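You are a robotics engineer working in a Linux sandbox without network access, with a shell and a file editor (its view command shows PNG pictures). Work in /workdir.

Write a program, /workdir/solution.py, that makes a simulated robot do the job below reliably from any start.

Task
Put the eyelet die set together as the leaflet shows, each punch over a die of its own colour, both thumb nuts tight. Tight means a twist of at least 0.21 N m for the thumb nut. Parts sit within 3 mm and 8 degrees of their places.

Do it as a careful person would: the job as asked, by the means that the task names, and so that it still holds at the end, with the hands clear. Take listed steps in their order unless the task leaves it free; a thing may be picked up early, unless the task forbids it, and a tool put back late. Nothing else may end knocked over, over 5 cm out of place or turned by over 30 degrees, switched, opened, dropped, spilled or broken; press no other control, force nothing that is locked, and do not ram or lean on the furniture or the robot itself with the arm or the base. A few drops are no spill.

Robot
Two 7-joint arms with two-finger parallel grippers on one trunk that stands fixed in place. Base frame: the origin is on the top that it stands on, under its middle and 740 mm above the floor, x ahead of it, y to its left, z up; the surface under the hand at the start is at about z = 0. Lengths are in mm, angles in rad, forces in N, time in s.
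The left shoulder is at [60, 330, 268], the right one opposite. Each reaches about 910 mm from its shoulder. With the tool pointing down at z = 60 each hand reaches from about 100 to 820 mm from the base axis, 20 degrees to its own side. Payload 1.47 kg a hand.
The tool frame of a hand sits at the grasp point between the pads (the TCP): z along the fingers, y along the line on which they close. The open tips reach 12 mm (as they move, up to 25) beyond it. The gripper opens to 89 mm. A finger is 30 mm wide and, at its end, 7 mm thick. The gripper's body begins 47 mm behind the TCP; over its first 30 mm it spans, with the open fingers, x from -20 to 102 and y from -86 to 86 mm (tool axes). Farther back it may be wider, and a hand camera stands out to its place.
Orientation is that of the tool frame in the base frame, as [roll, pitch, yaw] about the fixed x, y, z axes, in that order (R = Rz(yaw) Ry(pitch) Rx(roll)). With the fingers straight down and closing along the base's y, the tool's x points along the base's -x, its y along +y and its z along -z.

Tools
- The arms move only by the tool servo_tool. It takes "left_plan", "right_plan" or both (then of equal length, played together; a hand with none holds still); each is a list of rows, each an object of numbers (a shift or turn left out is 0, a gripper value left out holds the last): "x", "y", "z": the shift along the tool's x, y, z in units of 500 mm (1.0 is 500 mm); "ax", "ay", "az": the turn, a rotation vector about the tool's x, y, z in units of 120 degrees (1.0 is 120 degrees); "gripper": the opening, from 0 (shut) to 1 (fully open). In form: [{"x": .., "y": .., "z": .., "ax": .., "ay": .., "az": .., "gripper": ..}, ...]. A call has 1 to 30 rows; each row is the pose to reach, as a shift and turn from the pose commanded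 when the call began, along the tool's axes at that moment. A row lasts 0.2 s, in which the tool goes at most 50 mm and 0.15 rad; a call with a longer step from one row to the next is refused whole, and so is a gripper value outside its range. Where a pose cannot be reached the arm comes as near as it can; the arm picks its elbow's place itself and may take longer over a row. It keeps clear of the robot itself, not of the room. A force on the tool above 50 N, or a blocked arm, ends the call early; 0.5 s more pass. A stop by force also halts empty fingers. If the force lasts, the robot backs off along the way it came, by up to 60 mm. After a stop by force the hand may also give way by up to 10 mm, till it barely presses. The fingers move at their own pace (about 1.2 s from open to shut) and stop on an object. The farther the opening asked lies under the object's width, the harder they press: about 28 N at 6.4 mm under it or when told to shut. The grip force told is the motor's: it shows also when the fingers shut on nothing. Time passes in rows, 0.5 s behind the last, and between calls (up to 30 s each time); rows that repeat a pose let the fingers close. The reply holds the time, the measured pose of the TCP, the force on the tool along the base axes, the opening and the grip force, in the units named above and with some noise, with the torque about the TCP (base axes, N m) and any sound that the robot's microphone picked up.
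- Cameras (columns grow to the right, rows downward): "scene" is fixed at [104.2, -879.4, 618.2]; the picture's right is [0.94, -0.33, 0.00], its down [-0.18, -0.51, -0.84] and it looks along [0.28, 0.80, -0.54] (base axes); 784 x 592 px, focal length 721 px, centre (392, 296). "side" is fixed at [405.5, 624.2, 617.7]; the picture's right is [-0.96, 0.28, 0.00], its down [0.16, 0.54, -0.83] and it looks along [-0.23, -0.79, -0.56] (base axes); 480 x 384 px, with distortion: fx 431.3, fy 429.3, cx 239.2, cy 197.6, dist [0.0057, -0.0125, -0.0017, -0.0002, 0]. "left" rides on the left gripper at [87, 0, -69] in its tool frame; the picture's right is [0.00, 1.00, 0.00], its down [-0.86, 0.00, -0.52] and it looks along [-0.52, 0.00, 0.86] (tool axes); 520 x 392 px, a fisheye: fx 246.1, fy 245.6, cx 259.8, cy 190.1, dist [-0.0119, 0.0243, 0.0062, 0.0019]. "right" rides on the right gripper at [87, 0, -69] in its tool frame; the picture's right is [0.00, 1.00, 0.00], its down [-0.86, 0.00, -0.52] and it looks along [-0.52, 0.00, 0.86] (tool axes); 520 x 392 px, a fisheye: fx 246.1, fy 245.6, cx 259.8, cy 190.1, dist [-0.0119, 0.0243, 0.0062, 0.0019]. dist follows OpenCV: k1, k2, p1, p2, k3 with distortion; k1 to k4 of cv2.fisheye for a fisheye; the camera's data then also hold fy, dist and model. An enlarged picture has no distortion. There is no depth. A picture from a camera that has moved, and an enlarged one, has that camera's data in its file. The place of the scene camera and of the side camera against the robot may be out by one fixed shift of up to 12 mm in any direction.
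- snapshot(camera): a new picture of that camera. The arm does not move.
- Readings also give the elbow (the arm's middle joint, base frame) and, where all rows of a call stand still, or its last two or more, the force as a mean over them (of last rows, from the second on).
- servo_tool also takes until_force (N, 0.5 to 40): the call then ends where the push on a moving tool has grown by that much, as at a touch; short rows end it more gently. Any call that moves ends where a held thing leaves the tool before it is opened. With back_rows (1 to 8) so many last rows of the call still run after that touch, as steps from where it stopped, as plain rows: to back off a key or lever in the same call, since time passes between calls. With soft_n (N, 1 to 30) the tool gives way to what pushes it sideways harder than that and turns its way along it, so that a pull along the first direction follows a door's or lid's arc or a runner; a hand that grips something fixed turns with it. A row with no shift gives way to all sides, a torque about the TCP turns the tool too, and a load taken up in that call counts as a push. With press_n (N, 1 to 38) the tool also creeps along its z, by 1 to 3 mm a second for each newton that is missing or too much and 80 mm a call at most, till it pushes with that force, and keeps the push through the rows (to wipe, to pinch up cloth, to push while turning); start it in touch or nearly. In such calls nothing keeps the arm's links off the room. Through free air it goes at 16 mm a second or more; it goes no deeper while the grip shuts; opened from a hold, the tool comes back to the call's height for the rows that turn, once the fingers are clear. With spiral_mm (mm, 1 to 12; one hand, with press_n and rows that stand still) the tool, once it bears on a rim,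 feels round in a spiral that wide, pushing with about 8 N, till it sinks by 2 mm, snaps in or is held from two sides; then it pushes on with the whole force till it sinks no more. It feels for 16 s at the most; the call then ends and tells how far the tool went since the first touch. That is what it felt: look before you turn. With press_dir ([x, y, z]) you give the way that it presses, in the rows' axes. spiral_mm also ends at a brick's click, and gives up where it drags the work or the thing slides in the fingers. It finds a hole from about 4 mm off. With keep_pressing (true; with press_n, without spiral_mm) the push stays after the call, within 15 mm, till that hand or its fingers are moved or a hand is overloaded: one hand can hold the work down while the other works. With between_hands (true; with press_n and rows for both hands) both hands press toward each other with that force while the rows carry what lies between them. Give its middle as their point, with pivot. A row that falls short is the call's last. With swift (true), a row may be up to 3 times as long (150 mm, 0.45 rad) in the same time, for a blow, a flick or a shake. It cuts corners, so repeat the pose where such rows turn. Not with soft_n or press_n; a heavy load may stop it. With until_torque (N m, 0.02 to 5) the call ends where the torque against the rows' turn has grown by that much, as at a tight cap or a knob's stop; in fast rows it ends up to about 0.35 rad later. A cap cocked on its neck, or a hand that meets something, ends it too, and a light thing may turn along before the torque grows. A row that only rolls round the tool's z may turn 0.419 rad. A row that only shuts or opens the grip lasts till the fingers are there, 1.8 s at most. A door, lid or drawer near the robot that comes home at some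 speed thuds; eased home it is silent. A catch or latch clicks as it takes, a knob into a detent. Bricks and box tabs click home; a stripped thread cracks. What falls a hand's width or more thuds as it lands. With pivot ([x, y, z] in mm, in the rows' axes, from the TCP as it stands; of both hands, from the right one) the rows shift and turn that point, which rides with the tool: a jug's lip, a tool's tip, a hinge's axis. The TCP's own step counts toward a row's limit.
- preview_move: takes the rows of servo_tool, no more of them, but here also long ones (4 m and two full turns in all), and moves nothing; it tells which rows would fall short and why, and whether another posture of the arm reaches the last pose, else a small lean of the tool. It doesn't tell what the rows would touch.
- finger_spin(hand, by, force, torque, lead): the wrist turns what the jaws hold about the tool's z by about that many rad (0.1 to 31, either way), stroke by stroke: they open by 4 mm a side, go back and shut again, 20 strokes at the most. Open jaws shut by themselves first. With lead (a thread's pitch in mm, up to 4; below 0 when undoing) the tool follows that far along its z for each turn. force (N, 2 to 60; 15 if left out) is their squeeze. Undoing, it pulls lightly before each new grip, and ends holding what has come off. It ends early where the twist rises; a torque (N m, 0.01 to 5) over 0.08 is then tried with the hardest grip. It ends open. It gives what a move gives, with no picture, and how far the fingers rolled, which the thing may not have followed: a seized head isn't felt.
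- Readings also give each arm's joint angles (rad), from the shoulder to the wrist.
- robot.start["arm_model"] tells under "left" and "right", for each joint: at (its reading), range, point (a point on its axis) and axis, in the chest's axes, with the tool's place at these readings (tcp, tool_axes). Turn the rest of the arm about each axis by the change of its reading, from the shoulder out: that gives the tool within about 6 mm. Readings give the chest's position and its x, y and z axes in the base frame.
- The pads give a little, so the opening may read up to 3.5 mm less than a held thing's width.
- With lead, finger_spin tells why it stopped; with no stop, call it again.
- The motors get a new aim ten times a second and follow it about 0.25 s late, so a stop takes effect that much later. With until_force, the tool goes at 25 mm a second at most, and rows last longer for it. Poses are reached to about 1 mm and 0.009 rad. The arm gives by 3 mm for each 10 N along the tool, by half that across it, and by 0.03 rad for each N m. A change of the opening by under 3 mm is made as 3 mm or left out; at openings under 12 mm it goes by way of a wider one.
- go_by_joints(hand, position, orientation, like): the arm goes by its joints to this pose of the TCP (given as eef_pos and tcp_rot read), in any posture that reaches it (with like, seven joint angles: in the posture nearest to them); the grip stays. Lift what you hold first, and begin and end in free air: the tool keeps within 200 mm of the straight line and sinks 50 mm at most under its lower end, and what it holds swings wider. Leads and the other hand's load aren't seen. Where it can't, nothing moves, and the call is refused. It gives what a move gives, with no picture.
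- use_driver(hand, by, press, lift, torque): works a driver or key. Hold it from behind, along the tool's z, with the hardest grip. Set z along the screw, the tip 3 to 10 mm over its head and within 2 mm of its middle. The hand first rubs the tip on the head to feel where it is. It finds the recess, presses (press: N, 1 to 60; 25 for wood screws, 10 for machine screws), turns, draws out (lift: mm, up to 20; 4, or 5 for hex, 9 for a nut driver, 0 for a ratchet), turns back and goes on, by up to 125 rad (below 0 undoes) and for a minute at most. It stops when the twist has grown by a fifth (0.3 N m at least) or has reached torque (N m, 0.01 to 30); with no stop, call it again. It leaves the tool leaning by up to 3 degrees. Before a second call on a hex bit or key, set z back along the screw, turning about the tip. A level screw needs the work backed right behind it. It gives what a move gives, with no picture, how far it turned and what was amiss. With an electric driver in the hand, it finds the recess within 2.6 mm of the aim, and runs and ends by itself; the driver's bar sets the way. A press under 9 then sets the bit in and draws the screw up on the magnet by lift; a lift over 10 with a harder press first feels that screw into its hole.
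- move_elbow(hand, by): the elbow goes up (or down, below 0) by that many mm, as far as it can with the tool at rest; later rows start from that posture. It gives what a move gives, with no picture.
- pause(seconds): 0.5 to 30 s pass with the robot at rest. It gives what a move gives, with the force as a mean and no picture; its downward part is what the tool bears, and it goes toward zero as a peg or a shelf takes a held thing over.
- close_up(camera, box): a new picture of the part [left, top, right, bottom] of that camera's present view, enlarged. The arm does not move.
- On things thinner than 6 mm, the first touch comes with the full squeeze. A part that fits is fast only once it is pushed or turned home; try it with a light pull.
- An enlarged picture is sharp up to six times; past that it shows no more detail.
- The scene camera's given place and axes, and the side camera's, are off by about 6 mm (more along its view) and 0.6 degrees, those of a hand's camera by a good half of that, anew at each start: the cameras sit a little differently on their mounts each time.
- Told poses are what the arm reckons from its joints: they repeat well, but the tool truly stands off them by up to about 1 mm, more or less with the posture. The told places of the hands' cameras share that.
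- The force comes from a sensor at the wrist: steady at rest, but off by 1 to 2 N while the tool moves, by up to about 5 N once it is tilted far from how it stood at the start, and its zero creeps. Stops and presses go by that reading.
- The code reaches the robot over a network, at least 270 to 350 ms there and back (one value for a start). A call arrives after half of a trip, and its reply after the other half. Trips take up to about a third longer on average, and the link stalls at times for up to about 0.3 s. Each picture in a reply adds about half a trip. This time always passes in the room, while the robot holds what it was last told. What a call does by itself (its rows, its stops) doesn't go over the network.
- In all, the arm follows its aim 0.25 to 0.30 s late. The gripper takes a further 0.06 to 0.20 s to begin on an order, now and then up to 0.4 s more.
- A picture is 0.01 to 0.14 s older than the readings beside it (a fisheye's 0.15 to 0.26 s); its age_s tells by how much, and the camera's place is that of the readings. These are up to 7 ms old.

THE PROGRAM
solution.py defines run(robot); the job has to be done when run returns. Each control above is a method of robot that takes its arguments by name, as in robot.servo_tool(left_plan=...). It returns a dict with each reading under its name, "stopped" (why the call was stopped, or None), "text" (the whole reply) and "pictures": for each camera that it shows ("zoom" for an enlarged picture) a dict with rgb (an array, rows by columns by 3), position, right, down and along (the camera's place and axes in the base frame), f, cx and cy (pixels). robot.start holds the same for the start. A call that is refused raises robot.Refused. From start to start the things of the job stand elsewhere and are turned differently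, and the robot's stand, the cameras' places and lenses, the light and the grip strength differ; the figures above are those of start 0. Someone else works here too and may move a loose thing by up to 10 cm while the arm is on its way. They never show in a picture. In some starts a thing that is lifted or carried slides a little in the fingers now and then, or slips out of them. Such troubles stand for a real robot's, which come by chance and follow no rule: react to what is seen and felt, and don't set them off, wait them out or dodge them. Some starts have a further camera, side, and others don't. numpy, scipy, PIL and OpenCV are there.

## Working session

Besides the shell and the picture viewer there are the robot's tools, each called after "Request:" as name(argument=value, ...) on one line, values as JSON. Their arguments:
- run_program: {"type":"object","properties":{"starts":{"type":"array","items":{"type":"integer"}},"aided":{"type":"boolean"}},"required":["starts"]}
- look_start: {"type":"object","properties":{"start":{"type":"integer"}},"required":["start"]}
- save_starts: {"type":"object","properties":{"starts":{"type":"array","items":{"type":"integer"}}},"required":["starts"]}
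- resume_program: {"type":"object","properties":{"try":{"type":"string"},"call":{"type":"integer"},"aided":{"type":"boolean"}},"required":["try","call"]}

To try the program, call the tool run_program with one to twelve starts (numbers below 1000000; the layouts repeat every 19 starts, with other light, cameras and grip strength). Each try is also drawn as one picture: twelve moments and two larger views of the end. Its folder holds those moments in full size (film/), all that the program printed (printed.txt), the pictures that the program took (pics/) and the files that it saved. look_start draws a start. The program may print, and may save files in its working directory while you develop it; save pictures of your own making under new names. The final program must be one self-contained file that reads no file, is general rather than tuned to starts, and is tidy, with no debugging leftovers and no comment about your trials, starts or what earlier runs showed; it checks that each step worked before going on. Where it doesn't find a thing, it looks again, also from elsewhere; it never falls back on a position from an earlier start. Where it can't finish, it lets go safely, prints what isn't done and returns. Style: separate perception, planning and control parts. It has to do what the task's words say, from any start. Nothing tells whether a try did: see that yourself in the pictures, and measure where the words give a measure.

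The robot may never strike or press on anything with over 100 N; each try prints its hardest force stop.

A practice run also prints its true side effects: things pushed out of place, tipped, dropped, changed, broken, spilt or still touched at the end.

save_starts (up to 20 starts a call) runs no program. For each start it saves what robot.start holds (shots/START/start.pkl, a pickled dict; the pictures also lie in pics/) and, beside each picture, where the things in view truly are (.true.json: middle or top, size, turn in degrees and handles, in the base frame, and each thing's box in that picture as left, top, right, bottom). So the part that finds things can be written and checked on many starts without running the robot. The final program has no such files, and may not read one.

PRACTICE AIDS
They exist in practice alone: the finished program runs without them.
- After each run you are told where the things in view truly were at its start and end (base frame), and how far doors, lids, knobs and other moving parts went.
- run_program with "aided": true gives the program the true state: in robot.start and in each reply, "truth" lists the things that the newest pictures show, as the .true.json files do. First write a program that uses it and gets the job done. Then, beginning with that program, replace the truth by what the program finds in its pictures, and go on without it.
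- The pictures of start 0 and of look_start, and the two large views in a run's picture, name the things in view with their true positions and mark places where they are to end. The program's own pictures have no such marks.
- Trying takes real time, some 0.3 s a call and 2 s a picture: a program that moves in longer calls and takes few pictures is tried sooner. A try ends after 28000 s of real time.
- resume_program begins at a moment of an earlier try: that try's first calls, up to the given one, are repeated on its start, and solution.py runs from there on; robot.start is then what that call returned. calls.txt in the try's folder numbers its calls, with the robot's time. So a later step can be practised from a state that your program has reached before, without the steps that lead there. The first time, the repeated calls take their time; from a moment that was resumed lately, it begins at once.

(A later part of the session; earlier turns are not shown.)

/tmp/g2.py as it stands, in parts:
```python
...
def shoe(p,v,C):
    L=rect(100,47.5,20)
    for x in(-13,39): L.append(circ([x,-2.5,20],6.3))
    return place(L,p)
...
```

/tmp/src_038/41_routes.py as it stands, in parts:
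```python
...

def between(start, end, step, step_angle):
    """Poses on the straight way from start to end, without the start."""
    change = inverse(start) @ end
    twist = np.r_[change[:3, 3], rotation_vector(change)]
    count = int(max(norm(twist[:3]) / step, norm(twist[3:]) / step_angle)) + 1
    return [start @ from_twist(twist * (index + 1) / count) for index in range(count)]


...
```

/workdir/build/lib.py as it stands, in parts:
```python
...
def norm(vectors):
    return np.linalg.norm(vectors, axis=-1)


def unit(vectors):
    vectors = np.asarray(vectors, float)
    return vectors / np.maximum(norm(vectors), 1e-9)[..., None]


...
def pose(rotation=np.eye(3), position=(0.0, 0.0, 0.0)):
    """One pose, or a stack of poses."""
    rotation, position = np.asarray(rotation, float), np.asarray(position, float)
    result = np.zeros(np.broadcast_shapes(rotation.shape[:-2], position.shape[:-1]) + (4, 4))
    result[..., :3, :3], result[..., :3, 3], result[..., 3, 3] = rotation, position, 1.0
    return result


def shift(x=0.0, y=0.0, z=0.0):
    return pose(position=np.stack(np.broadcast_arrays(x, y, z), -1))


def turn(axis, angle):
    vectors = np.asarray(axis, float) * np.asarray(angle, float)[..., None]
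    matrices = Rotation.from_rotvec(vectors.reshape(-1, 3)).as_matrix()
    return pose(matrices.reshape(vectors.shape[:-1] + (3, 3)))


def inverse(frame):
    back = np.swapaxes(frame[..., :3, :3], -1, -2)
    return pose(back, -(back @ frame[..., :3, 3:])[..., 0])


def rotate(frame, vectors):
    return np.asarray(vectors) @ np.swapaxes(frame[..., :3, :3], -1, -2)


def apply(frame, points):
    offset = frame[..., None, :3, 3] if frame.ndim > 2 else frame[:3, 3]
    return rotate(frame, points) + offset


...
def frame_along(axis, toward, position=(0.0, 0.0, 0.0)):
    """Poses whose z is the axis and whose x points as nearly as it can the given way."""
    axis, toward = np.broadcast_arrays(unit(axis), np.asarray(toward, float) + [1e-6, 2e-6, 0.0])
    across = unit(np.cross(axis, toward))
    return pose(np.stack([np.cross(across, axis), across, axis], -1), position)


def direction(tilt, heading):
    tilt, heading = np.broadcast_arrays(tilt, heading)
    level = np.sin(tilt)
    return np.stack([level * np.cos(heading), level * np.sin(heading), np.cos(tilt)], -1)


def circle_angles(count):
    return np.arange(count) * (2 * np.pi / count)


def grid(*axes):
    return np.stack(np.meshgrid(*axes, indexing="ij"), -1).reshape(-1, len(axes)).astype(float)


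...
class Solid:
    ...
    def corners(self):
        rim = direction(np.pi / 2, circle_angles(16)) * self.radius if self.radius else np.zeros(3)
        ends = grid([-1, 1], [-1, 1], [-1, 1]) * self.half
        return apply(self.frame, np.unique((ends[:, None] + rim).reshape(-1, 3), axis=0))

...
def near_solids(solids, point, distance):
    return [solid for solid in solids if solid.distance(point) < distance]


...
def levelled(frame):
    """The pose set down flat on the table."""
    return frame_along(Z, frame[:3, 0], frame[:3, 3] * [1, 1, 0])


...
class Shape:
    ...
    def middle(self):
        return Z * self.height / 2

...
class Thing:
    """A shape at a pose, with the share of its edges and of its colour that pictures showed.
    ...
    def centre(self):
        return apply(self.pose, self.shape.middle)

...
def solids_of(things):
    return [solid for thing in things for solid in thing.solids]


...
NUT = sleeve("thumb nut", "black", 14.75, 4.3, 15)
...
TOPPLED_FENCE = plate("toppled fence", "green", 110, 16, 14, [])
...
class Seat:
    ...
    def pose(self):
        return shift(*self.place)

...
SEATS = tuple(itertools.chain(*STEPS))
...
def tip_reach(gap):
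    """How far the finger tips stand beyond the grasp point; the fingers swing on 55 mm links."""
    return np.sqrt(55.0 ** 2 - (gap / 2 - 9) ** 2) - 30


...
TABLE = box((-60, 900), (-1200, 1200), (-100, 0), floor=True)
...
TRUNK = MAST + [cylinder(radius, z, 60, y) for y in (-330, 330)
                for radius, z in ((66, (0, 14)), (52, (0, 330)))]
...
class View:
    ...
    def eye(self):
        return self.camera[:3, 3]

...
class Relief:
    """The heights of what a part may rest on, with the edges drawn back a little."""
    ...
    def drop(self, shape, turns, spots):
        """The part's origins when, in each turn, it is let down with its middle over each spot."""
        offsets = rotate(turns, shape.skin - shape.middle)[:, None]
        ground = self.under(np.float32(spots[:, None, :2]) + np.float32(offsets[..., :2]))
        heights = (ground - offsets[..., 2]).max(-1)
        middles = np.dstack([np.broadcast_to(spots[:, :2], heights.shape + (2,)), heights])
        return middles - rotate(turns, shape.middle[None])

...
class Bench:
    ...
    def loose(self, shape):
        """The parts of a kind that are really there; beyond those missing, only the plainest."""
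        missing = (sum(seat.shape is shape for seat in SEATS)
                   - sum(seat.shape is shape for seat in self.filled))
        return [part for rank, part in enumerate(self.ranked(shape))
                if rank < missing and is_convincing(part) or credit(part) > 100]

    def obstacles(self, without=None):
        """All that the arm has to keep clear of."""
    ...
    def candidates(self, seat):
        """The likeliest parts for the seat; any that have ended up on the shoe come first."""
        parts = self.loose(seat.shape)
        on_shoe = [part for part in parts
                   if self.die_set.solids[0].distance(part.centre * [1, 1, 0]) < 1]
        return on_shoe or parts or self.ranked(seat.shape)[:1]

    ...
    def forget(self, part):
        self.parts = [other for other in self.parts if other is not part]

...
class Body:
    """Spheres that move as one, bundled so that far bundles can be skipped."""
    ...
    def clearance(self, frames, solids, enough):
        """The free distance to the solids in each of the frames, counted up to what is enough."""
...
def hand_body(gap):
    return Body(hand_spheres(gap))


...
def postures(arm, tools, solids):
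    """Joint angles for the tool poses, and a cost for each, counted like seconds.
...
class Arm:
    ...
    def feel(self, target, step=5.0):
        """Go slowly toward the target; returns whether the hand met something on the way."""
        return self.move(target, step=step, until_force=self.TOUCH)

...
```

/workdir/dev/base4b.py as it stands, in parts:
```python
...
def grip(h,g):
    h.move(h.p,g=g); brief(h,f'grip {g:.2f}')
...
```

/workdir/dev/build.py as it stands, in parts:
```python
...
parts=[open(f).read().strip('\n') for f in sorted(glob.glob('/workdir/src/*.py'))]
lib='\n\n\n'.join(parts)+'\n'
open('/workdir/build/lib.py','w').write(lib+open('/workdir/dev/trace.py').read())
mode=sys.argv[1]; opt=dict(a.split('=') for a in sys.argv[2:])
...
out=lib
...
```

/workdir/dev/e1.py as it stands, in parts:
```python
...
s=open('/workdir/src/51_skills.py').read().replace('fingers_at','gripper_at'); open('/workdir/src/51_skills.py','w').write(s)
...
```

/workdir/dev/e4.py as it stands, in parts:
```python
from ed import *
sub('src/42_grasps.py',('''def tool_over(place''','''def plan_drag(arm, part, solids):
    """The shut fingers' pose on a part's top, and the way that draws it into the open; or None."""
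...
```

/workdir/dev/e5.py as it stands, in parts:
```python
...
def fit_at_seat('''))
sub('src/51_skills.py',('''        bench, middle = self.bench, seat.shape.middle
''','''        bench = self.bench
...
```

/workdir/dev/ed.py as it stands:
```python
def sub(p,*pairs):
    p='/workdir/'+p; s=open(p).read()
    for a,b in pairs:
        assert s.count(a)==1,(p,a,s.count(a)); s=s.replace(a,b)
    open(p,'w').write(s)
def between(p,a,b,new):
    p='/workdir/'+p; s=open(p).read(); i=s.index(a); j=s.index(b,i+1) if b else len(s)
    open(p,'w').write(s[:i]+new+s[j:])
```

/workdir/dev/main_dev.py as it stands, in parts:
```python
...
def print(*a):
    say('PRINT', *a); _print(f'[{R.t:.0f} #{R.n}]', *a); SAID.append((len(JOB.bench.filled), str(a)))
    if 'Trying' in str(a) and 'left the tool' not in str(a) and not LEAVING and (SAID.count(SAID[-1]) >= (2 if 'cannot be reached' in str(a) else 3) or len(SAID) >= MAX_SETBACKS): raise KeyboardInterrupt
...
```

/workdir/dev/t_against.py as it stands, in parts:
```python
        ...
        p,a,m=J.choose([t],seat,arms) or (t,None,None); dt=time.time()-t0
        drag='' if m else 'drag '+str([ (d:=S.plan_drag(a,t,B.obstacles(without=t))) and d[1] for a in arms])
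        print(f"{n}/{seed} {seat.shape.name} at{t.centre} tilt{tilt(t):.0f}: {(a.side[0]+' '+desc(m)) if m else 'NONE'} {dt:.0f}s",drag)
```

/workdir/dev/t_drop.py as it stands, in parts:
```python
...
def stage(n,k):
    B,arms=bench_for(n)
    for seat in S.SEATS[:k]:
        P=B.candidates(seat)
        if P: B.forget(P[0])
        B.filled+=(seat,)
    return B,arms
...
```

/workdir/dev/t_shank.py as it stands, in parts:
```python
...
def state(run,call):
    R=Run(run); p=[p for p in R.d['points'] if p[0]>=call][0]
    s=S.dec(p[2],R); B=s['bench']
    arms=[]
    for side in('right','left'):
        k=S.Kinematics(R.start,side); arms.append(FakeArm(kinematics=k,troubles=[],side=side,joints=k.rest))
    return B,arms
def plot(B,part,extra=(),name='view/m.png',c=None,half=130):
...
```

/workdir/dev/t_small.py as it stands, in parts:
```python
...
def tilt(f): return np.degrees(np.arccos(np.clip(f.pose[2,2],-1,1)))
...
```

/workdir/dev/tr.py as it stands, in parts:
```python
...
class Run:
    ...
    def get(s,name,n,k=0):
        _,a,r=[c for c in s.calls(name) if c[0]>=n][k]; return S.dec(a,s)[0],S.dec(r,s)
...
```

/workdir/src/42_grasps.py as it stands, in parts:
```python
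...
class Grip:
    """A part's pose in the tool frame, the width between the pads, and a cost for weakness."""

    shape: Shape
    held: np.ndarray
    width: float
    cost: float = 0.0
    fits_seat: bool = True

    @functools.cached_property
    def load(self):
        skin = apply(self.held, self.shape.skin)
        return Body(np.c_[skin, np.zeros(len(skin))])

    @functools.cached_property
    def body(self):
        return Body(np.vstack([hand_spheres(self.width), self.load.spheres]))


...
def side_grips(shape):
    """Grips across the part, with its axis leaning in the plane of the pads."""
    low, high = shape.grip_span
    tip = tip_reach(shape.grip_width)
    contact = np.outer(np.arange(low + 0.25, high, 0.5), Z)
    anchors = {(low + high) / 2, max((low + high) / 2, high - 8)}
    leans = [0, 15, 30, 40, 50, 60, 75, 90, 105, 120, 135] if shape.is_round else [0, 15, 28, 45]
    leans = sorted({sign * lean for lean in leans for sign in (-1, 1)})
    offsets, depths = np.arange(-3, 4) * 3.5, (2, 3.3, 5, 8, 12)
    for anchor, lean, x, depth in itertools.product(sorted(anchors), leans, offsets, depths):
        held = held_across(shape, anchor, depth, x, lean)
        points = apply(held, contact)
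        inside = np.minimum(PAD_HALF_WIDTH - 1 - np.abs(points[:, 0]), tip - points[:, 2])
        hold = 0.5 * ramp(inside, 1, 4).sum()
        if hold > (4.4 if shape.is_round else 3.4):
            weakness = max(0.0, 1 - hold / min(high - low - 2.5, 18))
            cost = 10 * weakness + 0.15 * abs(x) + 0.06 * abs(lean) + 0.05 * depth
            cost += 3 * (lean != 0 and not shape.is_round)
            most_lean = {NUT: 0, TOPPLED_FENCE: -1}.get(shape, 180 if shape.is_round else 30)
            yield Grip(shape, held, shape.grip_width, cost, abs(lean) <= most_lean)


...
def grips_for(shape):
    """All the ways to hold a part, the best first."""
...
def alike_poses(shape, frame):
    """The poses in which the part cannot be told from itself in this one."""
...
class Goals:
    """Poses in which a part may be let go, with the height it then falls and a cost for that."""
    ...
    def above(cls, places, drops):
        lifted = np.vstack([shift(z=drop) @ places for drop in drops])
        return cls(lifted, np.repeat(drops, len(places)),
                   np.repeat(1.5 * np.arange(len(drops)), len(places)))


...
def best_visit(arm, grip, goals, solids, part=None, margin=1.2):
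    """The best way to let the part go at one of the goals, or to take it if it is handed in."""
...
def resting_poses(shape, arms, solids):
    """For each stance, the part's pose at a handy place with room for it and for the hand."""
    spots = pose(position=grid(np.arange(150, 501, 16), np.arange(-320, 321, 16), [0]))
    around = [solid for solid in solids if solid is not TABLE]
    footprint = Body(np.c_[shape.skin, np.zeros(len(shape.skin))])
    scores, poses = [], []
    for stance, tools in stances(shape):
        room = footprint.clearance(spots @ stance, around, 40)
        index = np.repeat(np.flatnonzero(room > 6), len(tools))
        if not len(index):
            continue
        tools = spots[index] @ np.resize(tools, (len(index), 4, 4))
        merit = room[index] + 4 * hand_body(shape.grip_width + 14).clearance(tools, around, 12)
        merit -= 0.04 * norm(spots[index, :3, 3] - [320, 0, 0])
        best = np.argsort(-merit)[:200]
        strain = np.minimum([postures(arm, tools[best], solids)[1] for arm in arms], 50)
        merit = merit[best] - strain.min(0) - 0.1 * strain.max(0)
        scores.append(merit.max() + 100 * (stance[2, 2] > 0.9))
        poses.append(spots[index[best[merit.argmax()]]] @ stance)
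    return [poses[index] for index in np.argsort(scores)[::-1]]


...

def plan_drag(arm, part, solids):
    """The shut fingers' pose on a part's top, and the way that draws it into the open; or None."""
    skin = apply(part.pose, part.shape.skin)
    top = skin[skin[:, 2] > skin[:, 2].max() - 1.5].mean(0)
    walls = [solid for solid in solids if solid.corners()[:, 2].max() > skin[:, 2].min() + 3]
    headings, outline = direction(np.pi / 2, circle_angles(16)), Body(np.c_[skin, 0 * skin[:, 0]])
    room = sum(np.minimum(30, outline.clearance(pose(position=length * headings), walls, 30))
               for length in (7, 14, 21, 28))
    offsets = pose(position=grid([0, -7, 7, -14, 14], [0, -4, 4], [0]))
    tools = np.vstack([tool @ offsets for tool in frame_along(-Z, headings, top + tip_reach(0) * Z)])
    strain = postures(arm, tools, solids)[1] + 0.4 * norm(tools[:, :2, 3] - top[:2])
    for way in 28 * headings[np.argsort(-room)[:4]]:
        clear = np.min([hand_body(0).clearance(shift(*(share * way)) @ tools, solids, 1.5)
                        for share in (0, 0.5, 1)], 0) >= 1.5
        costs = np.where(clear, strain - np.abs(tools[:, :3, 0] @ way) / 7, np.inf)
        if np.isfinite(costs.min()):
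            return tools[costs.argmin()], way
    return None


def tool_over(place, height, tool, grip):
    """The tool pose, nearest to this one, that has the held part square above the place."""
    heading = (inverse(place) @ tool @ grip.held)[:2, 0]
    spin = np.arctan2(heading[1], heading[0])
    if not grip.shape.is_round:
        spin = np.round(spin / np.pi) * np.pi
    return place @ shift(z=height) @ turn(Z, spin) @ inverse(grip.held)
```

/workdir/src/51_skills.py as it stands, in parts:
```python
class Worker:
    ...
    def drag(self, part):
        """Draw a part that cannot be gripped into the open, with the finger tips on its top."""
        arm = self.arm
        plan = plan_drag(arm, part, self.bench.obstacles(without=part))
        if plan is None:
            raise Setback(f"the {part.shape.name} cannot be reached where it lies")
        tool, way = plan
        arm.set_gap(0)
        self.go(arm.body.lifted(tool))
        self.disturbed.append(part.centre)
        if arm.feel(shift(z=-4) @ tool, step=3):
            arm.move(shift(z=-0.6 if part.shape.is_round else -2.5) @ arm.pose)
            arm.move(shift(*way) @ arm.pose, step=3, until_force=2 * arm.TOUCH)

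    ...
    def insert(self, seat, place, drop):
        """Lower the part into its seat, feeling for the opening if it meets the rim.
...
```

```bash
cd /workdir && cat > /tmp/e.py <<'E'
import sys; sys.path.insert(0,'/workdir/dev')
from ed import *
P='src/42_grasps.py'
sub(P,("""            most_lean = {NUT: 0, TOPPLED_FENCE: -1}.get(shape, 180 if shape.is_round else 30)
            yield Grip(shape, held, shape.grip_width, cost, abs(lean) <= most_lean)
""","""            most_lean = 0 if shape is NUT else 180 if shape.is_round else 30
            fits_seat = abs(lean) <= most_lean and shape is not TOPPLED_FENCE
            yield Grip(shape, held, shape.grip_width, cost, fits_seat)
"""))
between(P,'def plan_drag(','def tool_over(','''def ways_out(part, solids, walls):
    """Level shifts of a part that the walls allow, by the room that the hand then has for it."""
    places, width = alike_poses(part.shape, part.pose), part.shape.grip_width
    tools = np.vstack([places @ inverse(grip.held) for grip in grips_for(part.shape)
                       if grip.fits_seat or part.shape is TOPPLED_FENCE])
    tools = tools[tools[:, 2, 2] < -0.7]
    tools = tools[hand_body(width).clearance(tools, [TABLE], 1.2) >= 1.2]
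    tools = shift(z=4) @ tools[::len(tools) // 50 + 1]
    outline = Body(np.c_[apply(part.pose, part.shape.skin) + 3 * Z, 0 * part.shape.skin[:, 0]])
    ways, merits = [], []
    for heading in direction(np.pi / 2, circle_angles(16)):
        shifts = pose(position=np.outer([0, 8, 16, 28, 42, 60, 80], heading))
        free = outline.clearance(shifts, walls, 1)
        for way in shifts[np.minimum.accumulate(free) > free[0] - 1][1:]:
            room = [hand_body(width + opening).clearance(way @ tools, solids, 5).clip(0).max(initial=0)
                    for opening in (8, 24)]
            ways.append(way[:3, 3])
            merits.append(sum(room) + 0.5 * outline.clearance(way[None], solids, 2)[0].clip(-2)
                          - 0.03 * norm(ways[-1]))
    return [ways[index] for index in np.argsort(merits)[::-1]]


def plan_drag(arm, part, bench):
    """The shut fingers' pose on a part's top, and the way that draws it into the open; or None."""
    solids = near_solids(bench.obstacles(without=part), part.centre, 400)
    walls = TRUNK + solids_of(thing for thing in bench.standing if thing is not part)
    skin = apply(part.pose, part.shape.skin)
    skin = skin[norm((skin - part.centre)[:, :2]) < 26]
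    top = skin[skin[:, 2] > skin[:, 2].max() - 1.5].mean(0)
    tools = frame_along(-Z, direction(np.pi / 2, circle_angles(16)), top + tip_reach(0) * Z)
    tools = (tools[:, None] @ pose(position=grid([0, -7, 7, -14, 14], [0, -4, 4], [0]))).reshape(-1, 4, 4)
    strain = postures(arm, tools, solids)[1] + 0.4 * norm(tools[:, :2, 3] - top[:2])
    for way in ways_out(part, solids, walls)[:20]:
        clear = np.min([hand_body(0).clearance(shift(*(share * way)) @ tools, solids, 1.5)
                        for share in np.linspace(0, 1, 5)], 0) >= 1.5
        costs = np.where(clear, strain - 4 * np.abs(tools[:, :3, 0] @ unit(way)), np.inf)
        if np.isfinite(costs.min()):
            return tools[costs.argmin()], way
    return None


''')
sub('src/51_skills.py',("plan_drag(arm, part, self.bench.obstacles(without=part))","plan_drag(arm, part, self.bench)"),("if arm.feel(shift(z=-4) @ tool, step=3):","if arm.feel(shift(z=-4 if part.shape.is_round else -10) @ tool, step=3):"))
E
python3 /tmp/e.py; python3 dev/build.py lib; cd dev; cat > t_plate.py <<'E'
from t_drop import *
from t_shank import plot
def settle_plate(shape,relief,xy,yaw):
    P,Rr=np.meshgrid(np.radians(np.arange(-44,45,2.)),np.radians(np.arange(-30,31,5.)),indexing='ij')
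    T=S.turn(S.Z,yaw)@S.turn(S.Y,P.ravel())@S.turn(S.X,Rr.ravel())
    O=relief.drop(shape,T,np.r_[xy,0][None])[:,0]; H=(O+S.rotate(T,shape.middle[None])[:,0])[:,2].reshape(P.shape)
    k=H.argmin(); return S.shift(*O[k])@T[k]
def pcase(n,seed):
    rng=np.random.default_rng(seed*100+n+5)
    k=[4,7,12][seed%3]; seat=S.SEATS[k]; B,arms=stage(n,k)
    old=B.candidates(seat)[0]; B.forget(old); shape=seat.shape
    if shape is S.FENCE and rng.uniform()<.5: shape=S.TOPPLED_FENCE
    relief=S.Relief(B.standing+[p for s in S.ROUND_PARTS for p in B.loose(s)])
    y0=np.arctan2(old.pose[1,0],old.pose[0,0]); y1=np.arctan2(B.shoe[1,0],B.shoe[0,0]); dy=(y1-y0+np.pi/2)%np.pi-np.pi/2
    while True:
        f=rng.choice([0,rng.uniform(),rng.uniform()]); p=old.centre*(1-f)+f*B.shoe[:3,3]+rng.normal(0,18,3)
        t=S.Thing(shape,settle_plate(shape,relief,p[:2],y0+f*dy+rng.normal(0,.2)),.8,1,400)
        if t.centre[2]<(100 if k==12 else 55): break
    B.parts.append(t); return B,arms,seat,t
def can(B,arms,t):
    sol=B.obstacles(without=t); G=S.Goals.above(S.alike_poses(t.shape,t.pose),[0.0])
    for g in S.grips_for(t.shape):
        for a in arms:
            if S.best_visit(a,g,G,sol,t): return f'g{g.cost:.0f}'+('' if g.fits_seat else '*')
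if __name__=='__main__':
  for n in map(int,sys.argv[1:]):
    for seed in range(6):
        B,arms,seat,t=pcase(n,seed); t0=time.time(); out=[]; p0=t.pose
        for k in range(3):
            c=can(B,arms,t); out.append(c or 'NONE')
            if c: break
            a=min(arms,key=lambda a:S.norm(a.kinematics.shoulder-t.centre)); d=S.plan_drag(a,t,B); out.append(str(d and d[1].round()))
            if not d: break
            t.pose=S.shift(*d[1])@t.pose
        if not c: t.pose=p0; plot(B,t,half=170,name=f'view/f{n}_{seed}.png')
        print('ok  ' if c else 'FAIL',f"{n}/{seed} {t.shape.name} at{t.centre.round()} tilt{tilt(t):.0f}:",*out,f'{time.time()-t0:.0f}s')
E
rm -f ../view/f*_*.png; time ./par.sh t_plate.py > /tmp/plates.txt; grep -c . /tmp/plates.txt; grep -c '\*' /tmp/plates.txt; grep -E "NONE|Error|line" /tmp/plates.txt
```

```text
114
29
FAIL 2/0 edge fence at[ 176. -254.   13.] tilt15: NONE None 5s
FAIL 2/1 punch holder at[ 259. -288.   17.] tilt30: NONE [ 6. -6.  0.] NONE [-8.  0.  0.] NONE [-8.  0.  0.] 1s
FAIL 3/1 punch holder at[ 285. -352.   23.] tilt25: NONE [-0. -8.  0.] NONE [-6. -6.  0.] NONE [-60.   0.   0.] 21s
FAIL 5/2 striker plate at[ 216. -197.   14.] tilt30: NONE [-7.  3.  0.] NONE [7. 3. 0.] NONE [ 7. -3.  0.] 1s
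FAIL 5/4 punch holder at[ 196. -182.   17.] tilt30: NONE [-0. -8.  0.] NONE [ 6. -6.  0.] NONE [ 7. -3.  0.] 1s
FAIL 6/1 punch holder at[ 292. -344.   17.] tilt30: NONE [ 7. -3.  0.] NONE [-7.  3.  0.] NONE [ 7. -3.  0.] 1s
FAIL 6/2 striker plate at[ 290. -347.   14.] tilt30: NONE [-6.  6.  0.] NONE [8. 0. 0.] NONE [-8.  0.  0.] 1s
FAIL 7/2 striker plate at[ 267. -355.   24.] tilt30: NONE [3. 7. 0.] NONE [-3. -7.  0.] NONE [3. 7. 0.] 11s
ok   9/0 edge fence at[ 216. -309.   33.] tilt33: NONE [-80.   0.   0.] g4 8s
FAIL 9/1 punch holder at[ 363. -269.   17.] tilt30: NONE [ 3. -7.  0.] NONE [6. 6. 0.] NONE [8. 0. 0.] 1s
FAIL 9/3 edge fence at[ 289. -228.    8.] tilt0: NONE [ 7. -3.  0.] NONE [ 7. -3.  0.] NONE [-7.  3.  0.] 6s
ok   11/3 edge fence at[ 355. -341.   26.] tilt8: NONE [ -0. -16.   0.] g2 8s
ok   13/0 toppled fence at[ 343. -127.    7.] tilt0: NONE [42.  0.  0.] g15* 2s
ok   13/1 punch holder at[ 286. -209.   28.] tilt0: NONE [ 6. 15.  0.] g0 16s
ok   16/5 striker plate at[ 375. -249.   18.] tilt15: NONE [60.  0.  0.] g14* 6s
FAIL 18/1 punch holder at[ 306. -216.   17.] tilt30: NONE [-8.  0.  0.] NONE [-8.  0.  0.] NONE [-8.  0.  0.] 1s
ok   18/3 toppled fence at[ 320. -106.   27.] tilt0: NONE [ 30. -30.   0.] g8* 11s
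ok   18/4 punch holder at[ 262. -257.   28.] tilt0: NONE [-11.  11.   0.] g2 15s
real	1m54.948s
user	3m19.088s
sys	0m1.004s
```

```bash
cd /workdir && cat > /tmp/e.py <<'E'
import sys; sys.path.insert(0,'/workdir/dev')
from ed import *
P='src/42_grasps.py'
sub(P,("""    @functools.cached_property
    def load(self):
        skin = apply(self.held, self.shape.skin)
        return Body(np.c_[skin, np.zeros(len(skin))])
""","""    @functools.cached_property
    def load(self):
        return part_body(self.shape, self.held)
"""),("""    footprint = Body(np.c_[shape.skin, np.zeros(len(shape.skin))])
""","""    footprint = part_body(shape, np.eye(4))
"""))
sub('src/41_routes.py',("""def between(start, end, step, step_angle):""","""def part_body(shape, frame):
    return Body(np.c_[apply(frame, shape.skin), np.zeros(len(shape.skin))])


def between(start, end, step, step_angle):"""))
between(P,'def ways_out(','def tool_over(','''def plain_grip_poses(shape, frame):
    """A sample of the tool poses in which a part that lies in the open can be taken."""
    places = alike_poses(shape, frame)
    tools = np.vstack([places @ inverse(grip.held) for grip in grips_for(shape)[:250]])
    tools = tools[tools[:, 2, 2] < -0.7]
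    tools = tools[hand_body(shape.grip_width).clearance(tools, [TABLE], 1.2) >= 1.2]
    return tools[::len(tools) // 50 + 1]


def ways_out(part, solids, fixed):
    """Level shifts of a part that the fixed solids allow; first those that end with most room."""
    shape, ground = part.shape, apply(part.pose, part.shape.skin)[:, 2].min()
    walls, fixed = ([solid for solid in group if solid.corners()[:, 2].max() > ground + 3]
                    for group in (solids, fixed))
    flat = part.pose if shape.is_round else shift(z=ground) @ levelled(part.pose)
    tools = shift(z=4) @ plain_grip_poses(shape, flat)
    before, after, ways, merits = part_body(shape, part.pose), part_body(shape, flat), [], []
    for heading in direction(np.pi / 2, circle_angles(16)):
        shifts = pose(position=np.outer([0, 8, 16, 28, 42, 60, 80], heading))
        free = before.clearance(shifts, fixed, 1)
        for way in shifts[np.minimum.accumulate(free) > free[0] - 1][1:]:
            room = sum(hand_body(shape.grip_width + opening).clearance(way @ tools, solids, 5)
                       .max(initial=0) for opening in (8, 24))
            room *= after.clearance(way[None], fixed, 1)[0] > -1
            ways.append(way[:3, 3])
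            merits.append(room + 0.2 * after.clearance(way[None], walls, 15)[0]
                          - 0.03 * norm(ways[-1]))
    return [ways[index] for index in np.argsort(merits)[::-1]]


def plan_drag(arm, part, bench):
    """The shut fingers' pose on a part's top, and the way that draws it into the open; or None."""
    solids = near_solids(bench.obstacles(without=part), part.centre, 400)
    fixed = TRUNK + solids_of(thing for thing in bench.standing if thing is not part)
    skin = apply(part.pose, part.shape.skin)
    skin = skin[norm((skin - part.centre)[:, :2]) < 26]
    top = skin[skin[:, 2] > skin[:, 2].max() - 1.5].mean(0)
    tools = frame_along(-Z, direction(np.pi / 2, circle_angles(16)), top + tip_reach(0) * Z)
    offsets = pose(position=grid([0, -7, 7, -14, 14], [0, -4, 4], [0]))
    tools = np.vstack([tool @ offsets for tool in tools])
    strain = postures(arm, tools, solids)[1] + 0.4 * norm(tools[:, :2, 3] - top[:2])
    for way in ways_out(part, solids, fixed)[:20]:
        clear = np.min([hand_body(0).clearance(shift(*(share * way)) @ tools, solids, 1.5)
                        for share in np.linspace(0, 1, 5)], 0) >= 1.5
        costs = np.where(clear, strain - 4 * np.abs(tools[:, :3, 0] @ unit(way)), np.inf)
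        if np.isfinite(costs.min()):
            return tools[costs.argmin()], way
    return None


''')
E
python3 /tmp/e.py; python3 dev/build.py lib; cd dev; sed -i 's/            t.pose=S.shift(\*d\[1\])@t.pose/            c=t.centre+d[1]; t.pose=settle_plate(t.shape,S.Relief([x for x in B.standing if x is not t]),c[:2],np.arctan2(t.pose[1,0],t.pose[0,0])); c=None/' t_plate.py; sed -i 's/S.plan_drag(a,t,B.obstacles(without=t))/S.plan_drag(a,t,B)/' t_against.py; rm -f ../view/f*_*.png; time ./par.sh t_plate.py > /tmp/plates.txt; grep -c . /tmp/plates.txt; grep -E "NONE|Error|line" /tmp/plates.txt
```

```text
114
FAIL 2/0 edge fence at[ 176. -254.   13.] tilt15: NONE None 5s
ok   2/1 punch holder at[ 252. -285.   12.] tilt5: NONE [-7.  3.  0.] g1 1s
ok   3/1 punch holder at[ 300. -358.   27.] tilt17: NONE [15. -6.  0.] g4 8s
FAIL 5/2 striker plate at[ 216. -197.   14.] tilt30: NONE [-7.  3.  0.] NONE [ 7. -3.  0.] NONE [-7.  3.  0.] 1s
ok   5/4 punch holder at[ 196. -242.   14.] tilt10: NONE [ -0. -60.   0.] g6 2s
FAIL 6/1 punch holder at[ 292. -344.   17.] tilt30: NONE [ 7. -3.  0.] NONE [ 7. -3.  0.] NONE [ 6. -6.  0.] 2s
ok   6/2 striker plate at[ 295. -352.   19.] tilt8: NONE [ 6. -6.  0.] g2 1s
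ok   7/2 striker plate at[ 264. -363.   25.] tilt15: NONE [-3. -7.  0.] g0 4s
FAIL 9/0 edge fence at[ 296. -309.   33.] tilt33: NONE [ 7. -3.  0.] NONE [ 7. -3.  0.] NONE [-7.  3.  0.] 21s
FAIL 9/1 punch holder at[ 363. -269.   17.] tilt30: NONE [ 7. -3.  0.] NONE [ 7. -3.  0.] NONE [-0. -8.  0.] 2s
FAIL 9/3 edge fence at[ 289. -228.    8.] tilt0: NONE [ 6. -6.  0.] NONE [8. 0. 0.] NONE [8. 0. 0.] 6s
ok   11/3 edge fence at[ 355. -405.    8.] tilt0: NONE [ -0. -80.   0.] g2 7s
ok   13/0 toppled fence at[ 357. -150.    7.] tilt0: NONE [ 55. -23.   0.] g2* 2s
ok   13/1 punch holder at[ 280. -208.   28.] tilt0: NONE [ 0. 16.  0.] g0 16s
FAIL 16/5 striker plate at[ 315. -249.   18.] tilt15: NONE [ 6. -6.  0.] NONE [8. 0. 0.] NONE [ 6. -6.  0.] 12s
FAIL 18/1 punch holder at[ 306. -216.   17.] tilt30: NONE [ 7. -3.  0.] NONE [ 6. -6.  0.] NONE [ 7. -3.  0.] 2s
ok   18/3 toppled fence at[ 393. -119.    7.] tilt0: NONE [ 42. -42.   0.] NONE [60.  0.  0.] g2* 11s
ok   18/4 punch holder at[ 273. -252.   27.] tilt4: NONE [ 0. 16.  0.] g2 16s
real	1m51.769s
user	3m20.386s
sys	0m1.262s
```

```bash
cd /workdir && python3 -c "
import cv2,numpy as np,glob
F=sorted(glob.glob('view/f*_*.png')); print(F)
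I=[cv2.resize(cv2.imread(f),(400,400),interpolation=cv2.INTER_AREA) for f in F]; I+=[I[0]*0]*(8-len(I))
cv2.imwrite('view/m.png',np.vstack([np.hstack(I[:4]),np.hstack(I[4:8])]))"
```

```text
['view/f16_5.png', 'view/f18_1.png', 'view/f2_0.png', 'view/f5_2.png', 'view/f6_1.png', 'view/f9_0.png', 'view/f9_1.png', 'view/f9_3.png']
```

View /workdir/view/m.png

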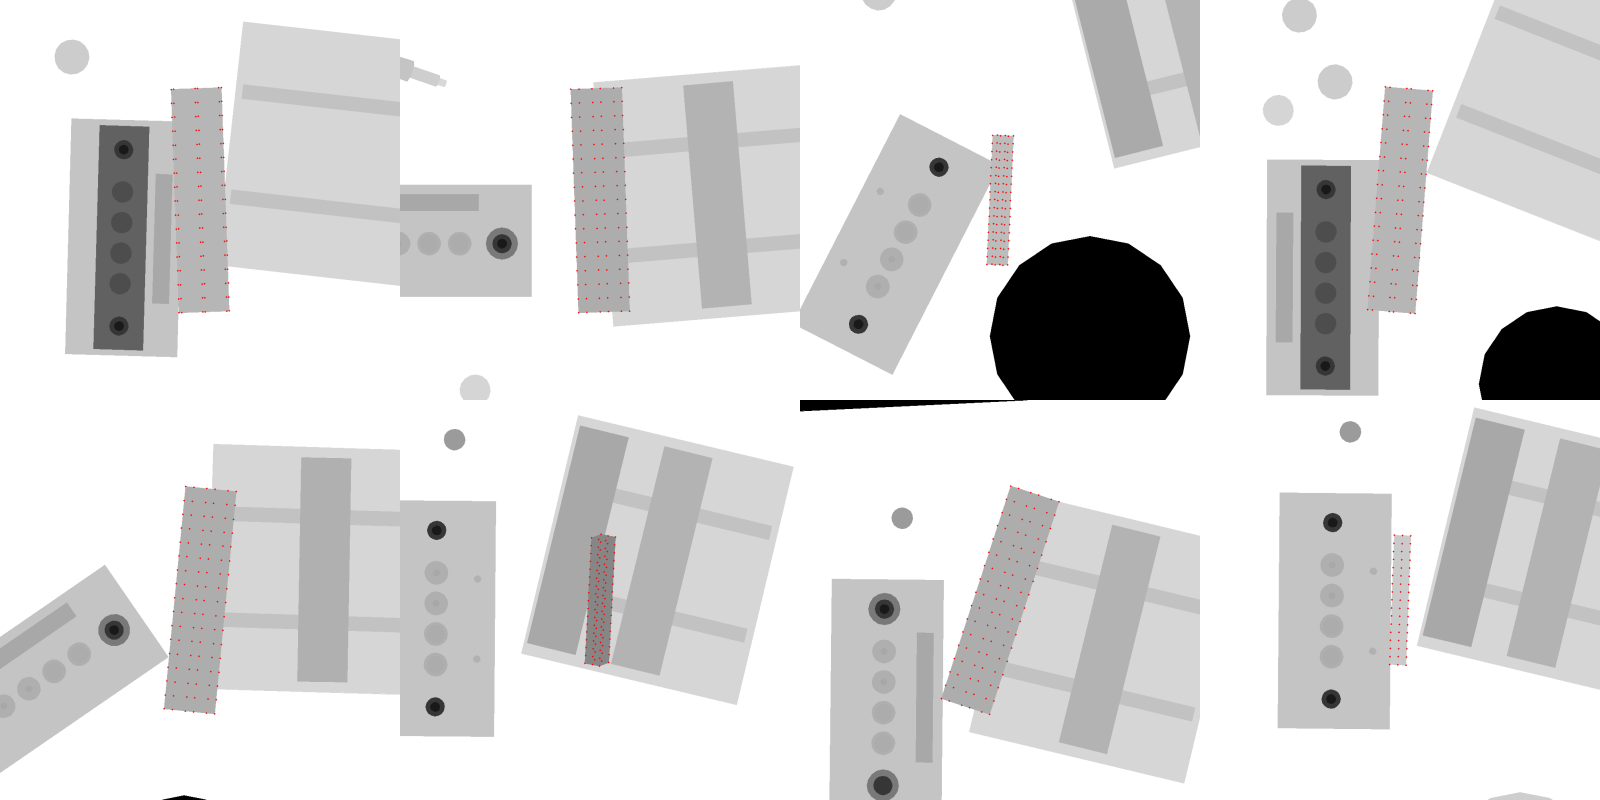

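```bash
cd /workdir/dev && cat > t_w.py <<'E'
from t_plate import *
for n,seed in ((9,3),(18,1),(6,1),(16,5)):
    B,arms,seat,t=pcase(n,seed)
    solids=S.near_solids(B.obstacles(without=t),t.centre,400); fixed=S.TRUNK+S.solids_of(x for x in B.standing if x is not t)
    W=S.ways_out(t,solids,fixed); print(n,seed,len(W),[w[:2].round().tolist() for w in W[:8]])
    shape,ground=t.shape,S.apply(t.pose,t.shape.skin)[:,2].min()
    flat=S.shift(z=ground)@S.levelled(t.pose); tools=S.shift(z=4)@S.plain_grip_poses(shape,flat); print(ground,len(tools))
    fx=[s for s in fixed if s.corners()[:,2].max()>ground+3]; b=S.part_body(shape,t.pose)
    for h in S.direction(np.pi/2,S.circle_angles(16))[::2]: print(h[:2].round(1),b.clearance(S.pose(position=np.outer([0,8,16,28,42,60,80],h)),fx,1).round(1))
E
python3 t_w.py
```

```text
9 3 54 [[-74.0, -31.0], [-55.0, -23.0], [6.0, -6.0], [-57.0, -57.0], [-6.0, -6.0], [-7.0, -3.0], [7.0, -3.0], [15.0, -6.0]]
0.0 47
[1. 0.] [-0.4 -0.4 -0.5 -0.6 -0.7 -0.9 -1.1]
[0.7 0.7] [-0.4 -4.  -4.  -4.  -4.  -4.  -4. ]
[0. 1.] [-0.4 -4.  -4.  -4.  -4.  -4.  -4. ]
[-0.7  0.7] [-0.4 -4.  -4.  -4.  -4.  -4.  -4. ]
[-1.  0.] [-0.4 -0.3 -0.2 -0.1 -0.   0.3  1. ]
[-0.7 -0.7] [-0.4  1.  -0.  -0.  -0.  -0.  -0. ]
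[-0. -1.] [-0.4  1.  -0.  -0.  -0.  -0.  -0. ]
[ 0.7 -0.7] [-0.4  1.  -0.  -0.  -0.  -0.  -0. ]
18 1 49 [[7.0, -3.0], [-7.0, -3.0], [-0.0, -8.0], [-8.0, 0.0], [3.0, 7.0], [-3.0, 7.0], [0.0, 8.0], [-6.0, 6.0]]
0.0 42
[1. 0.] [0. 0. 0. 0. 0. 0. 0.]
[0.7 0.7] [ 0.   0.   0.   1.   1.  -4.4 -7.9]
[0. 1.] [ 0.   0.   0.8  1.  -5.2 -7.9 -9.5]
[-0.7  0.7] [ 0.   0.   0.   1.   1.  -7.3 -7.9]
[-1.  0.] [0. 0. 0. 0. 0. 0. 0.]
[-0.7 -0.7] [ 0.  -1.5 -0.3 -0.  -0.  -0.  -0. ]
[-0. -1.] [ 0.  -0.6 -0.  -0.  -0.  -0.  -0. ]
[ 0.7 -0.7] [ 0.  -1.5 -1.4 -0.  -0.  -0.  -0. ]
6 1 21 [[7.0, -3.0], [6.0, -6.0], [6.0, 6.0], [8.0, 0.0], [7.0, 3.0], [15.0, -6.0], [16.0, 0.0], [28.0, 0.0]]
3.552713678800501e-15 42
[1. 0.] [ 0.   0.   0.   0.  -0.3  0.   0. ]
[0.7 0.7] [ 0.  -0.9 -7.9 -7.9 -7.9 -9.5 -9.5]
[0. 1.] [ 0.  -4.1 -7.9 -7.9 -9.5 -9.5 -9.5]
[-0.7  0.7] [ 0.  -0.6 -5.6 -7.9 -7.9 -7.9 -9.5]
[-1.  0.] [ 0.   0.   0.   0.   0.   0.  -3.5]
[-0.7 -0.7] [ 0.  -1.5 -1.5 -0.  -0.  -0.  -0. ]
[-0. -1.] [ 0.  -1.5 -0.  -0.  -0.  -0.  -0. ]
[ 0.7 -0.7] [ 0.  -0.5 -1.5 -0.  -0.  -0.  -0. ]
16 5 29 [[6.0, -6.0], [-6.0, -6.0], [7.0, -3.0], [-7.0, -3.0], [8.0, 0.0], [-8.0, 0.0], [7.0, 3.0], [3.0, 7.0]]
9.129600105694129 45
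[1. 0.] [0. 0. 0. 0. 0. 0. 0.]
[0.7 0.7] [ 0.   0.   0.  -5.4 -5.4 -9.  -9.1]
[0. 1.] [ 0.   0.  -4.7 -5.4 -9.1 -9.1 -9.1]
[-0.7  0.7] [ 0.   0.  -0.4 -5.4 -5.4 -9.1 -9.1]
[-1.  0.] [ 0.  0.  0.  0.  0. -0. -0.]
[-0.7 -0.7] [ 0.  -0.  -4.1 -2.6 -1.  -2.4 -3.1]
[-0. -1.] [ 0.  -3.5 -4.1 -4.1 -4.7 -5.3 -3.1]
[ 0.7 -0.7] [ 0.  -0.5 -4.1 -1.7 -2.6 -3.2 -4.1]
```

```bash
cd /workdir && cat > /tmp/e.py <<'E'
import sys; sys.path.insert(0,'/workdir/dev')
from ed import *
P='src/42_grasps.py'
sub('src/41_routes.py',("""def part_body(shape, frame):
    return Body(np.c_[apply(frame, shape.skin), np.zeros(len(shape.skin))])
""","""def part_body(shape, frame, margin=0.0):
    return Body(np.c_[apply(frame, shape.skin), np.full(len(shape.skin), margin)])
"""))
sub(P,("""    before, after, ways, merits = part_body(shape, part.pose), part_body(shape, flat), [], []
""","""    before, after = (part_body(shape, shift(z=3) @ frame, -2.0) for frame in (part.pose, flat))
    ways, merits = [], []
"""),("""        shifts = pose(position=np.outer([0, 8, 16, 28, 42, 60, 80], heading))
        free = before.clearance(shifts, fixed, 1)
        for way in shifts[np.minimum.accumulate(free) > free[0] - 1][1:]:
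""","""        shifts = pose(position=np.outer([8, 16, 28, 42, 60, 80], heading))
        for way in shifts[np.minimum.accumulate(before.clearance(shifts, fixed, 1)) > 0]:
"""),("room *= after.clearance(way[None], fixed, 1)[0] > -1","room *= after.clearance(way[None], fixed, 1)[0] > 0"))
E
python3 /tmp/e.py; python3 dev/build.py lib; cd dev; rm -f ../view/f*_*.png; time ./par.sh t_plate.py > /tmp/plates.txt; grep -c . /tmp/plates.txt; grep -E "NONE|Error|line" /tmp/plates.txt; ./par.sh t_against.py | grep -E "NONE|Error|line"
```

```text
114
FAIL 2/0 edge fence at[ 176. -254.   13.] tilt15: NONE None 5s
ok   2/1 punch holder at[ 226. -278.    7.] tilt0: NONE [ 6. -6.  0.] NONE [-39.  16.   0.] g9 2s
FAIL 3/1 punch holder at[ 285. -352.   23.] tilt25: NONE None 7s
FAIL 5/2 striker plate at[ 216. -197.   14.] tilt30: NONE [-6. -6.  0.] NONE [-8.  0.  0.] NONE [-7.  3.  0.] 2s
ok   5/4 punch holder at[ 125. -220.    7.] tilt0: NONE [ 3. -7.  0.] NONE [-74. -31.   0.] g10 2s
ok   6/1 punch holder at[ 302. -354.   23.] tilt30: NONE [ 7. -3.  0.] NONE [ 3. -7.  0.] g3 1s
FAIL 6/2 striker plate at[ 290. -347.   14.] tilt30: NONE [-6.  6.  0.] NONE [ 7. -3.  0.] NONE [-0. -8.  0.] 1s
FAIL 7/2 striker plate at[ 267. -355.   24.] tilt30: NONE [3. 7. 0.] NONE [-3. -7.  0.] NONE [3. 7. 0.] 11s
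ok   9/0 edge fence at[ 216. -309.   15.] tilt8: NONE [-80.   0.   0.] g6 7s
FAIL 9/1 punch holder at[ 363. -269.   17.] tilt30: NONE [ 3. -7.  0.] NONE [-3.  7.  0.] NONE [ 3. -7.  0.] 1s
FAIL 9/3 edge fence at[ 289. -228.    8.] tilt0: NONE [ 6. -6.  0.] NONE [8. 0. 0.] NONE [8. 0. 0.] 6s
ok   11/3 edge fence at[ 386. -399.    8.] tilt0: NONE [ 31. -74.   0.] g2 7s
ok   13/0 toppled fence at[ 357. -150.    7.] tilt0: NONE [ 55. -23.   0.] g2* 2s
ok   13/1 punch holder at[ 286. -209.   25.] tilt6: NONE [ 6. 15.  0.] g0 15s
FAIL 16/5 striker plate at[ 315. -249.   18.] tilt15: NONE [-0. -8.  0.] NONE [ 7. -3.  0.] NONE None 5s
ok   18/1 punch holder at[ 380. -186.    7.] tilt0: NONE [74. 31.  0.] g15* 2s
ok   18/3 toppled fence at[ 407. -149.    7.] tilt0: NONE [ 42. -42.   0.] NONE [ 74. -31.   0.] g2* 11s
ok   18/4 punch holder at[ 262. -257.   28.] tilt10: NONE [-11.  11.   0.] g6 18s
0/0 hook die at[ 327.76 -129.25   12.  ] tilt180: NONE 41s drag [array([ 11.31, -11.31,   0.  ]), array([ 11.31, -11.31,   0.  ])]
5/3 hook die at[286.48 237.03  10.  ] tilt90: NONE 46s drag [array([0., 8., 0.]), array([0., 8., 0.])]
5/4 thumb nut at[266.09 -99.41  14.75] tilt90: NONE 6s drag [array([ 25.87, -10.72,   0.  ]), array([ 25.87, -10.72,   0.  ])]
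7/1 collar at[397.75 251.56   5.  ] tilt0: NONE 4s drag [array([60.,  0.,  0.]), array([60.,  0.,  0.])]
9/3 thumb nut at[473.23  62.63  14.75] tilt90: NONE 6s drag [array([ -0., -16.,   0.]), array([ -0., -16.,   0.])]
16/0 hook die at[316.14 -22.76  12.  ] tilt180: NONE 40s drag [array([  6.12, -14.78,   0.  ]), array([  6.12, -14.78,   0.  ])]
18/1 thumb nut at[335.27 -16.63  14.75] tilt90: NONE 6s drag [array([16.,  0.,  0.]), array([16.,  0.,  0.])]
real	1m50.384s
user	3m5.048s
sys	0m1.051s
```

```bash
cd /workdir && cat > /tmp/e.py <<'E'
import sys; sys.path.insert(0,'/workdir/dev')
from ed import *
P='src/42_grasps.py'
between(P,"    ways, merits = [], []\n","def plan_drag(",'''    ways = []
    for heading in direction(np.pi / 2, circle_angles(24)):
        shifts = pose(position=np.outer([8, 16, 28, 42, 60, 80, 105], heading))
        ways += list(shifts[np.minimum.accumulate(before.clearance(shifts, fixed, 1)) > 0])

    def merit(way):
        length, spare = norm(way[:3, 3]), after.clearance(way[None], walls, 15)[0]
        room = sum(hand_body(shape.grip_width + opening).clearance(way @ tools, solids, 5)
                   .max(initial=0) for opening in (8, 24))
        if room > 2 and after.clearance(way[None], fixed, 1)[0] > 0:
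            return 10 + room + 0.2 * spare - 0.04 * length
        return 0.2 * spare + 0.02 * length

    return [way[:3, 3] for way in sorted(ways, key=merit, reverse=True)]


''')
E
python3 /tmp/e.py; python3 dev/build.py lib; cd dev; rm -f ../view/f*_*.png; time ./par.sh t_plate.py 2 3 5 6 7 9 11 13 16 18 > /tmp/plates.txt; grep -E "NONE|Error|line" /tmp/plates.txt; cat > t_w.py <<'E'
from t_shank import *
B,arms=state('038_start58',212); part=[p for p in B.parts if p.kind is S.HOLDER][0]
for a in arms: d=S.plan_drag(a,part,B); print(d and (d[0][:3,3],d[1]))
E
python3 t_w.py
```

```text
FAIL 2/0 edge fence at[ 176. -254.   13.] tilt15: NONE None 5s
ok   2/1 punch holder at[ 219. -277.    7.] tilt0: NONE [-41.  11.   0.] g14* 2s
FAIL 3/1 punch holder at[ 285. -352.   23.] tilt25: NONE None 7s
FAIL 5/2 striker plate at[ 216. -197.   14.] tilt30: NONE [-105.    0.    0.] NONE None 2s
ok   5/4 punch holder at[ 273. -203.    7.] tilt0: NONE [ 77. -21.   0.] g14* 2s
ok   6/1 punch holder at[ 397. -344.   12.] tilt15: NONE [105.   0.   0.] g3 1s
FAIL 6/2 striker plate at[ 290. -347.   14.] tilt30: NONE [15.  4.  0.] NONE [-27.  -7.   0.] NONE [2. 8. 0.] 1s
ok   7/2 striker plate at[ 295. -254.   10.] tilt5: NONE [ 27. 101.   0.] g4 4s
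ok   9/0 edge fence at[ 216. -309.   15.] tilt8: NONE [-80.   0.   0.] g6 8s
ok   9/1 punch holder at[ 443. -269.   30.] tilt31: NONE [80.  0.  0.] g0 1s
ok   9/3 edge fence at[ 394. -228.   12.] tilt5: NONE [105.   0.   0.] g1 2s
ok   11/3 edge fence at[ 355. -405.    8.] tilt0: NONE [ -0. -80.   0.] g2 7s
ok   13/0 toppled fence at[ 379. -147.    7.] tilt0: NONE [ 77. -21.   0.] g2* 2s
ok   13/1 punch holder at[ 288. -210.   28.] tilt0: NONE [ 8. 14.  0.] g0 15s
FAIL 16/5 striker plate at[ 315. -249.   18.] tilt15: NONE [105.   0.   0.] NONE [-8.  0.  0.] NONE [58. 16.  0.] 5s
ok   18/1 punch holder at[ 205. -189.    7.] tilt0: NONE [-101.   27.    0.] g2 1s
ok   18/3 toppled fence at[379. -25.   7.] tilt0: NONE [36. 21.  0.] NONE [52. 30.  0.] g2* 14s
ok   18/4 punch holder at[ 281. -254.   28.] tilt0: NONE [ 8. 14.  0.] g1 16s
(array([ 392.29, -179.71,   38.11]), array([16.,  0.,  0.]))
(array([ 392.29, -179.71,   38.11]), array([16.,  0.,  0.]))
real	1m25.455s
user	2m18.502s
sys	0m0.639s
```

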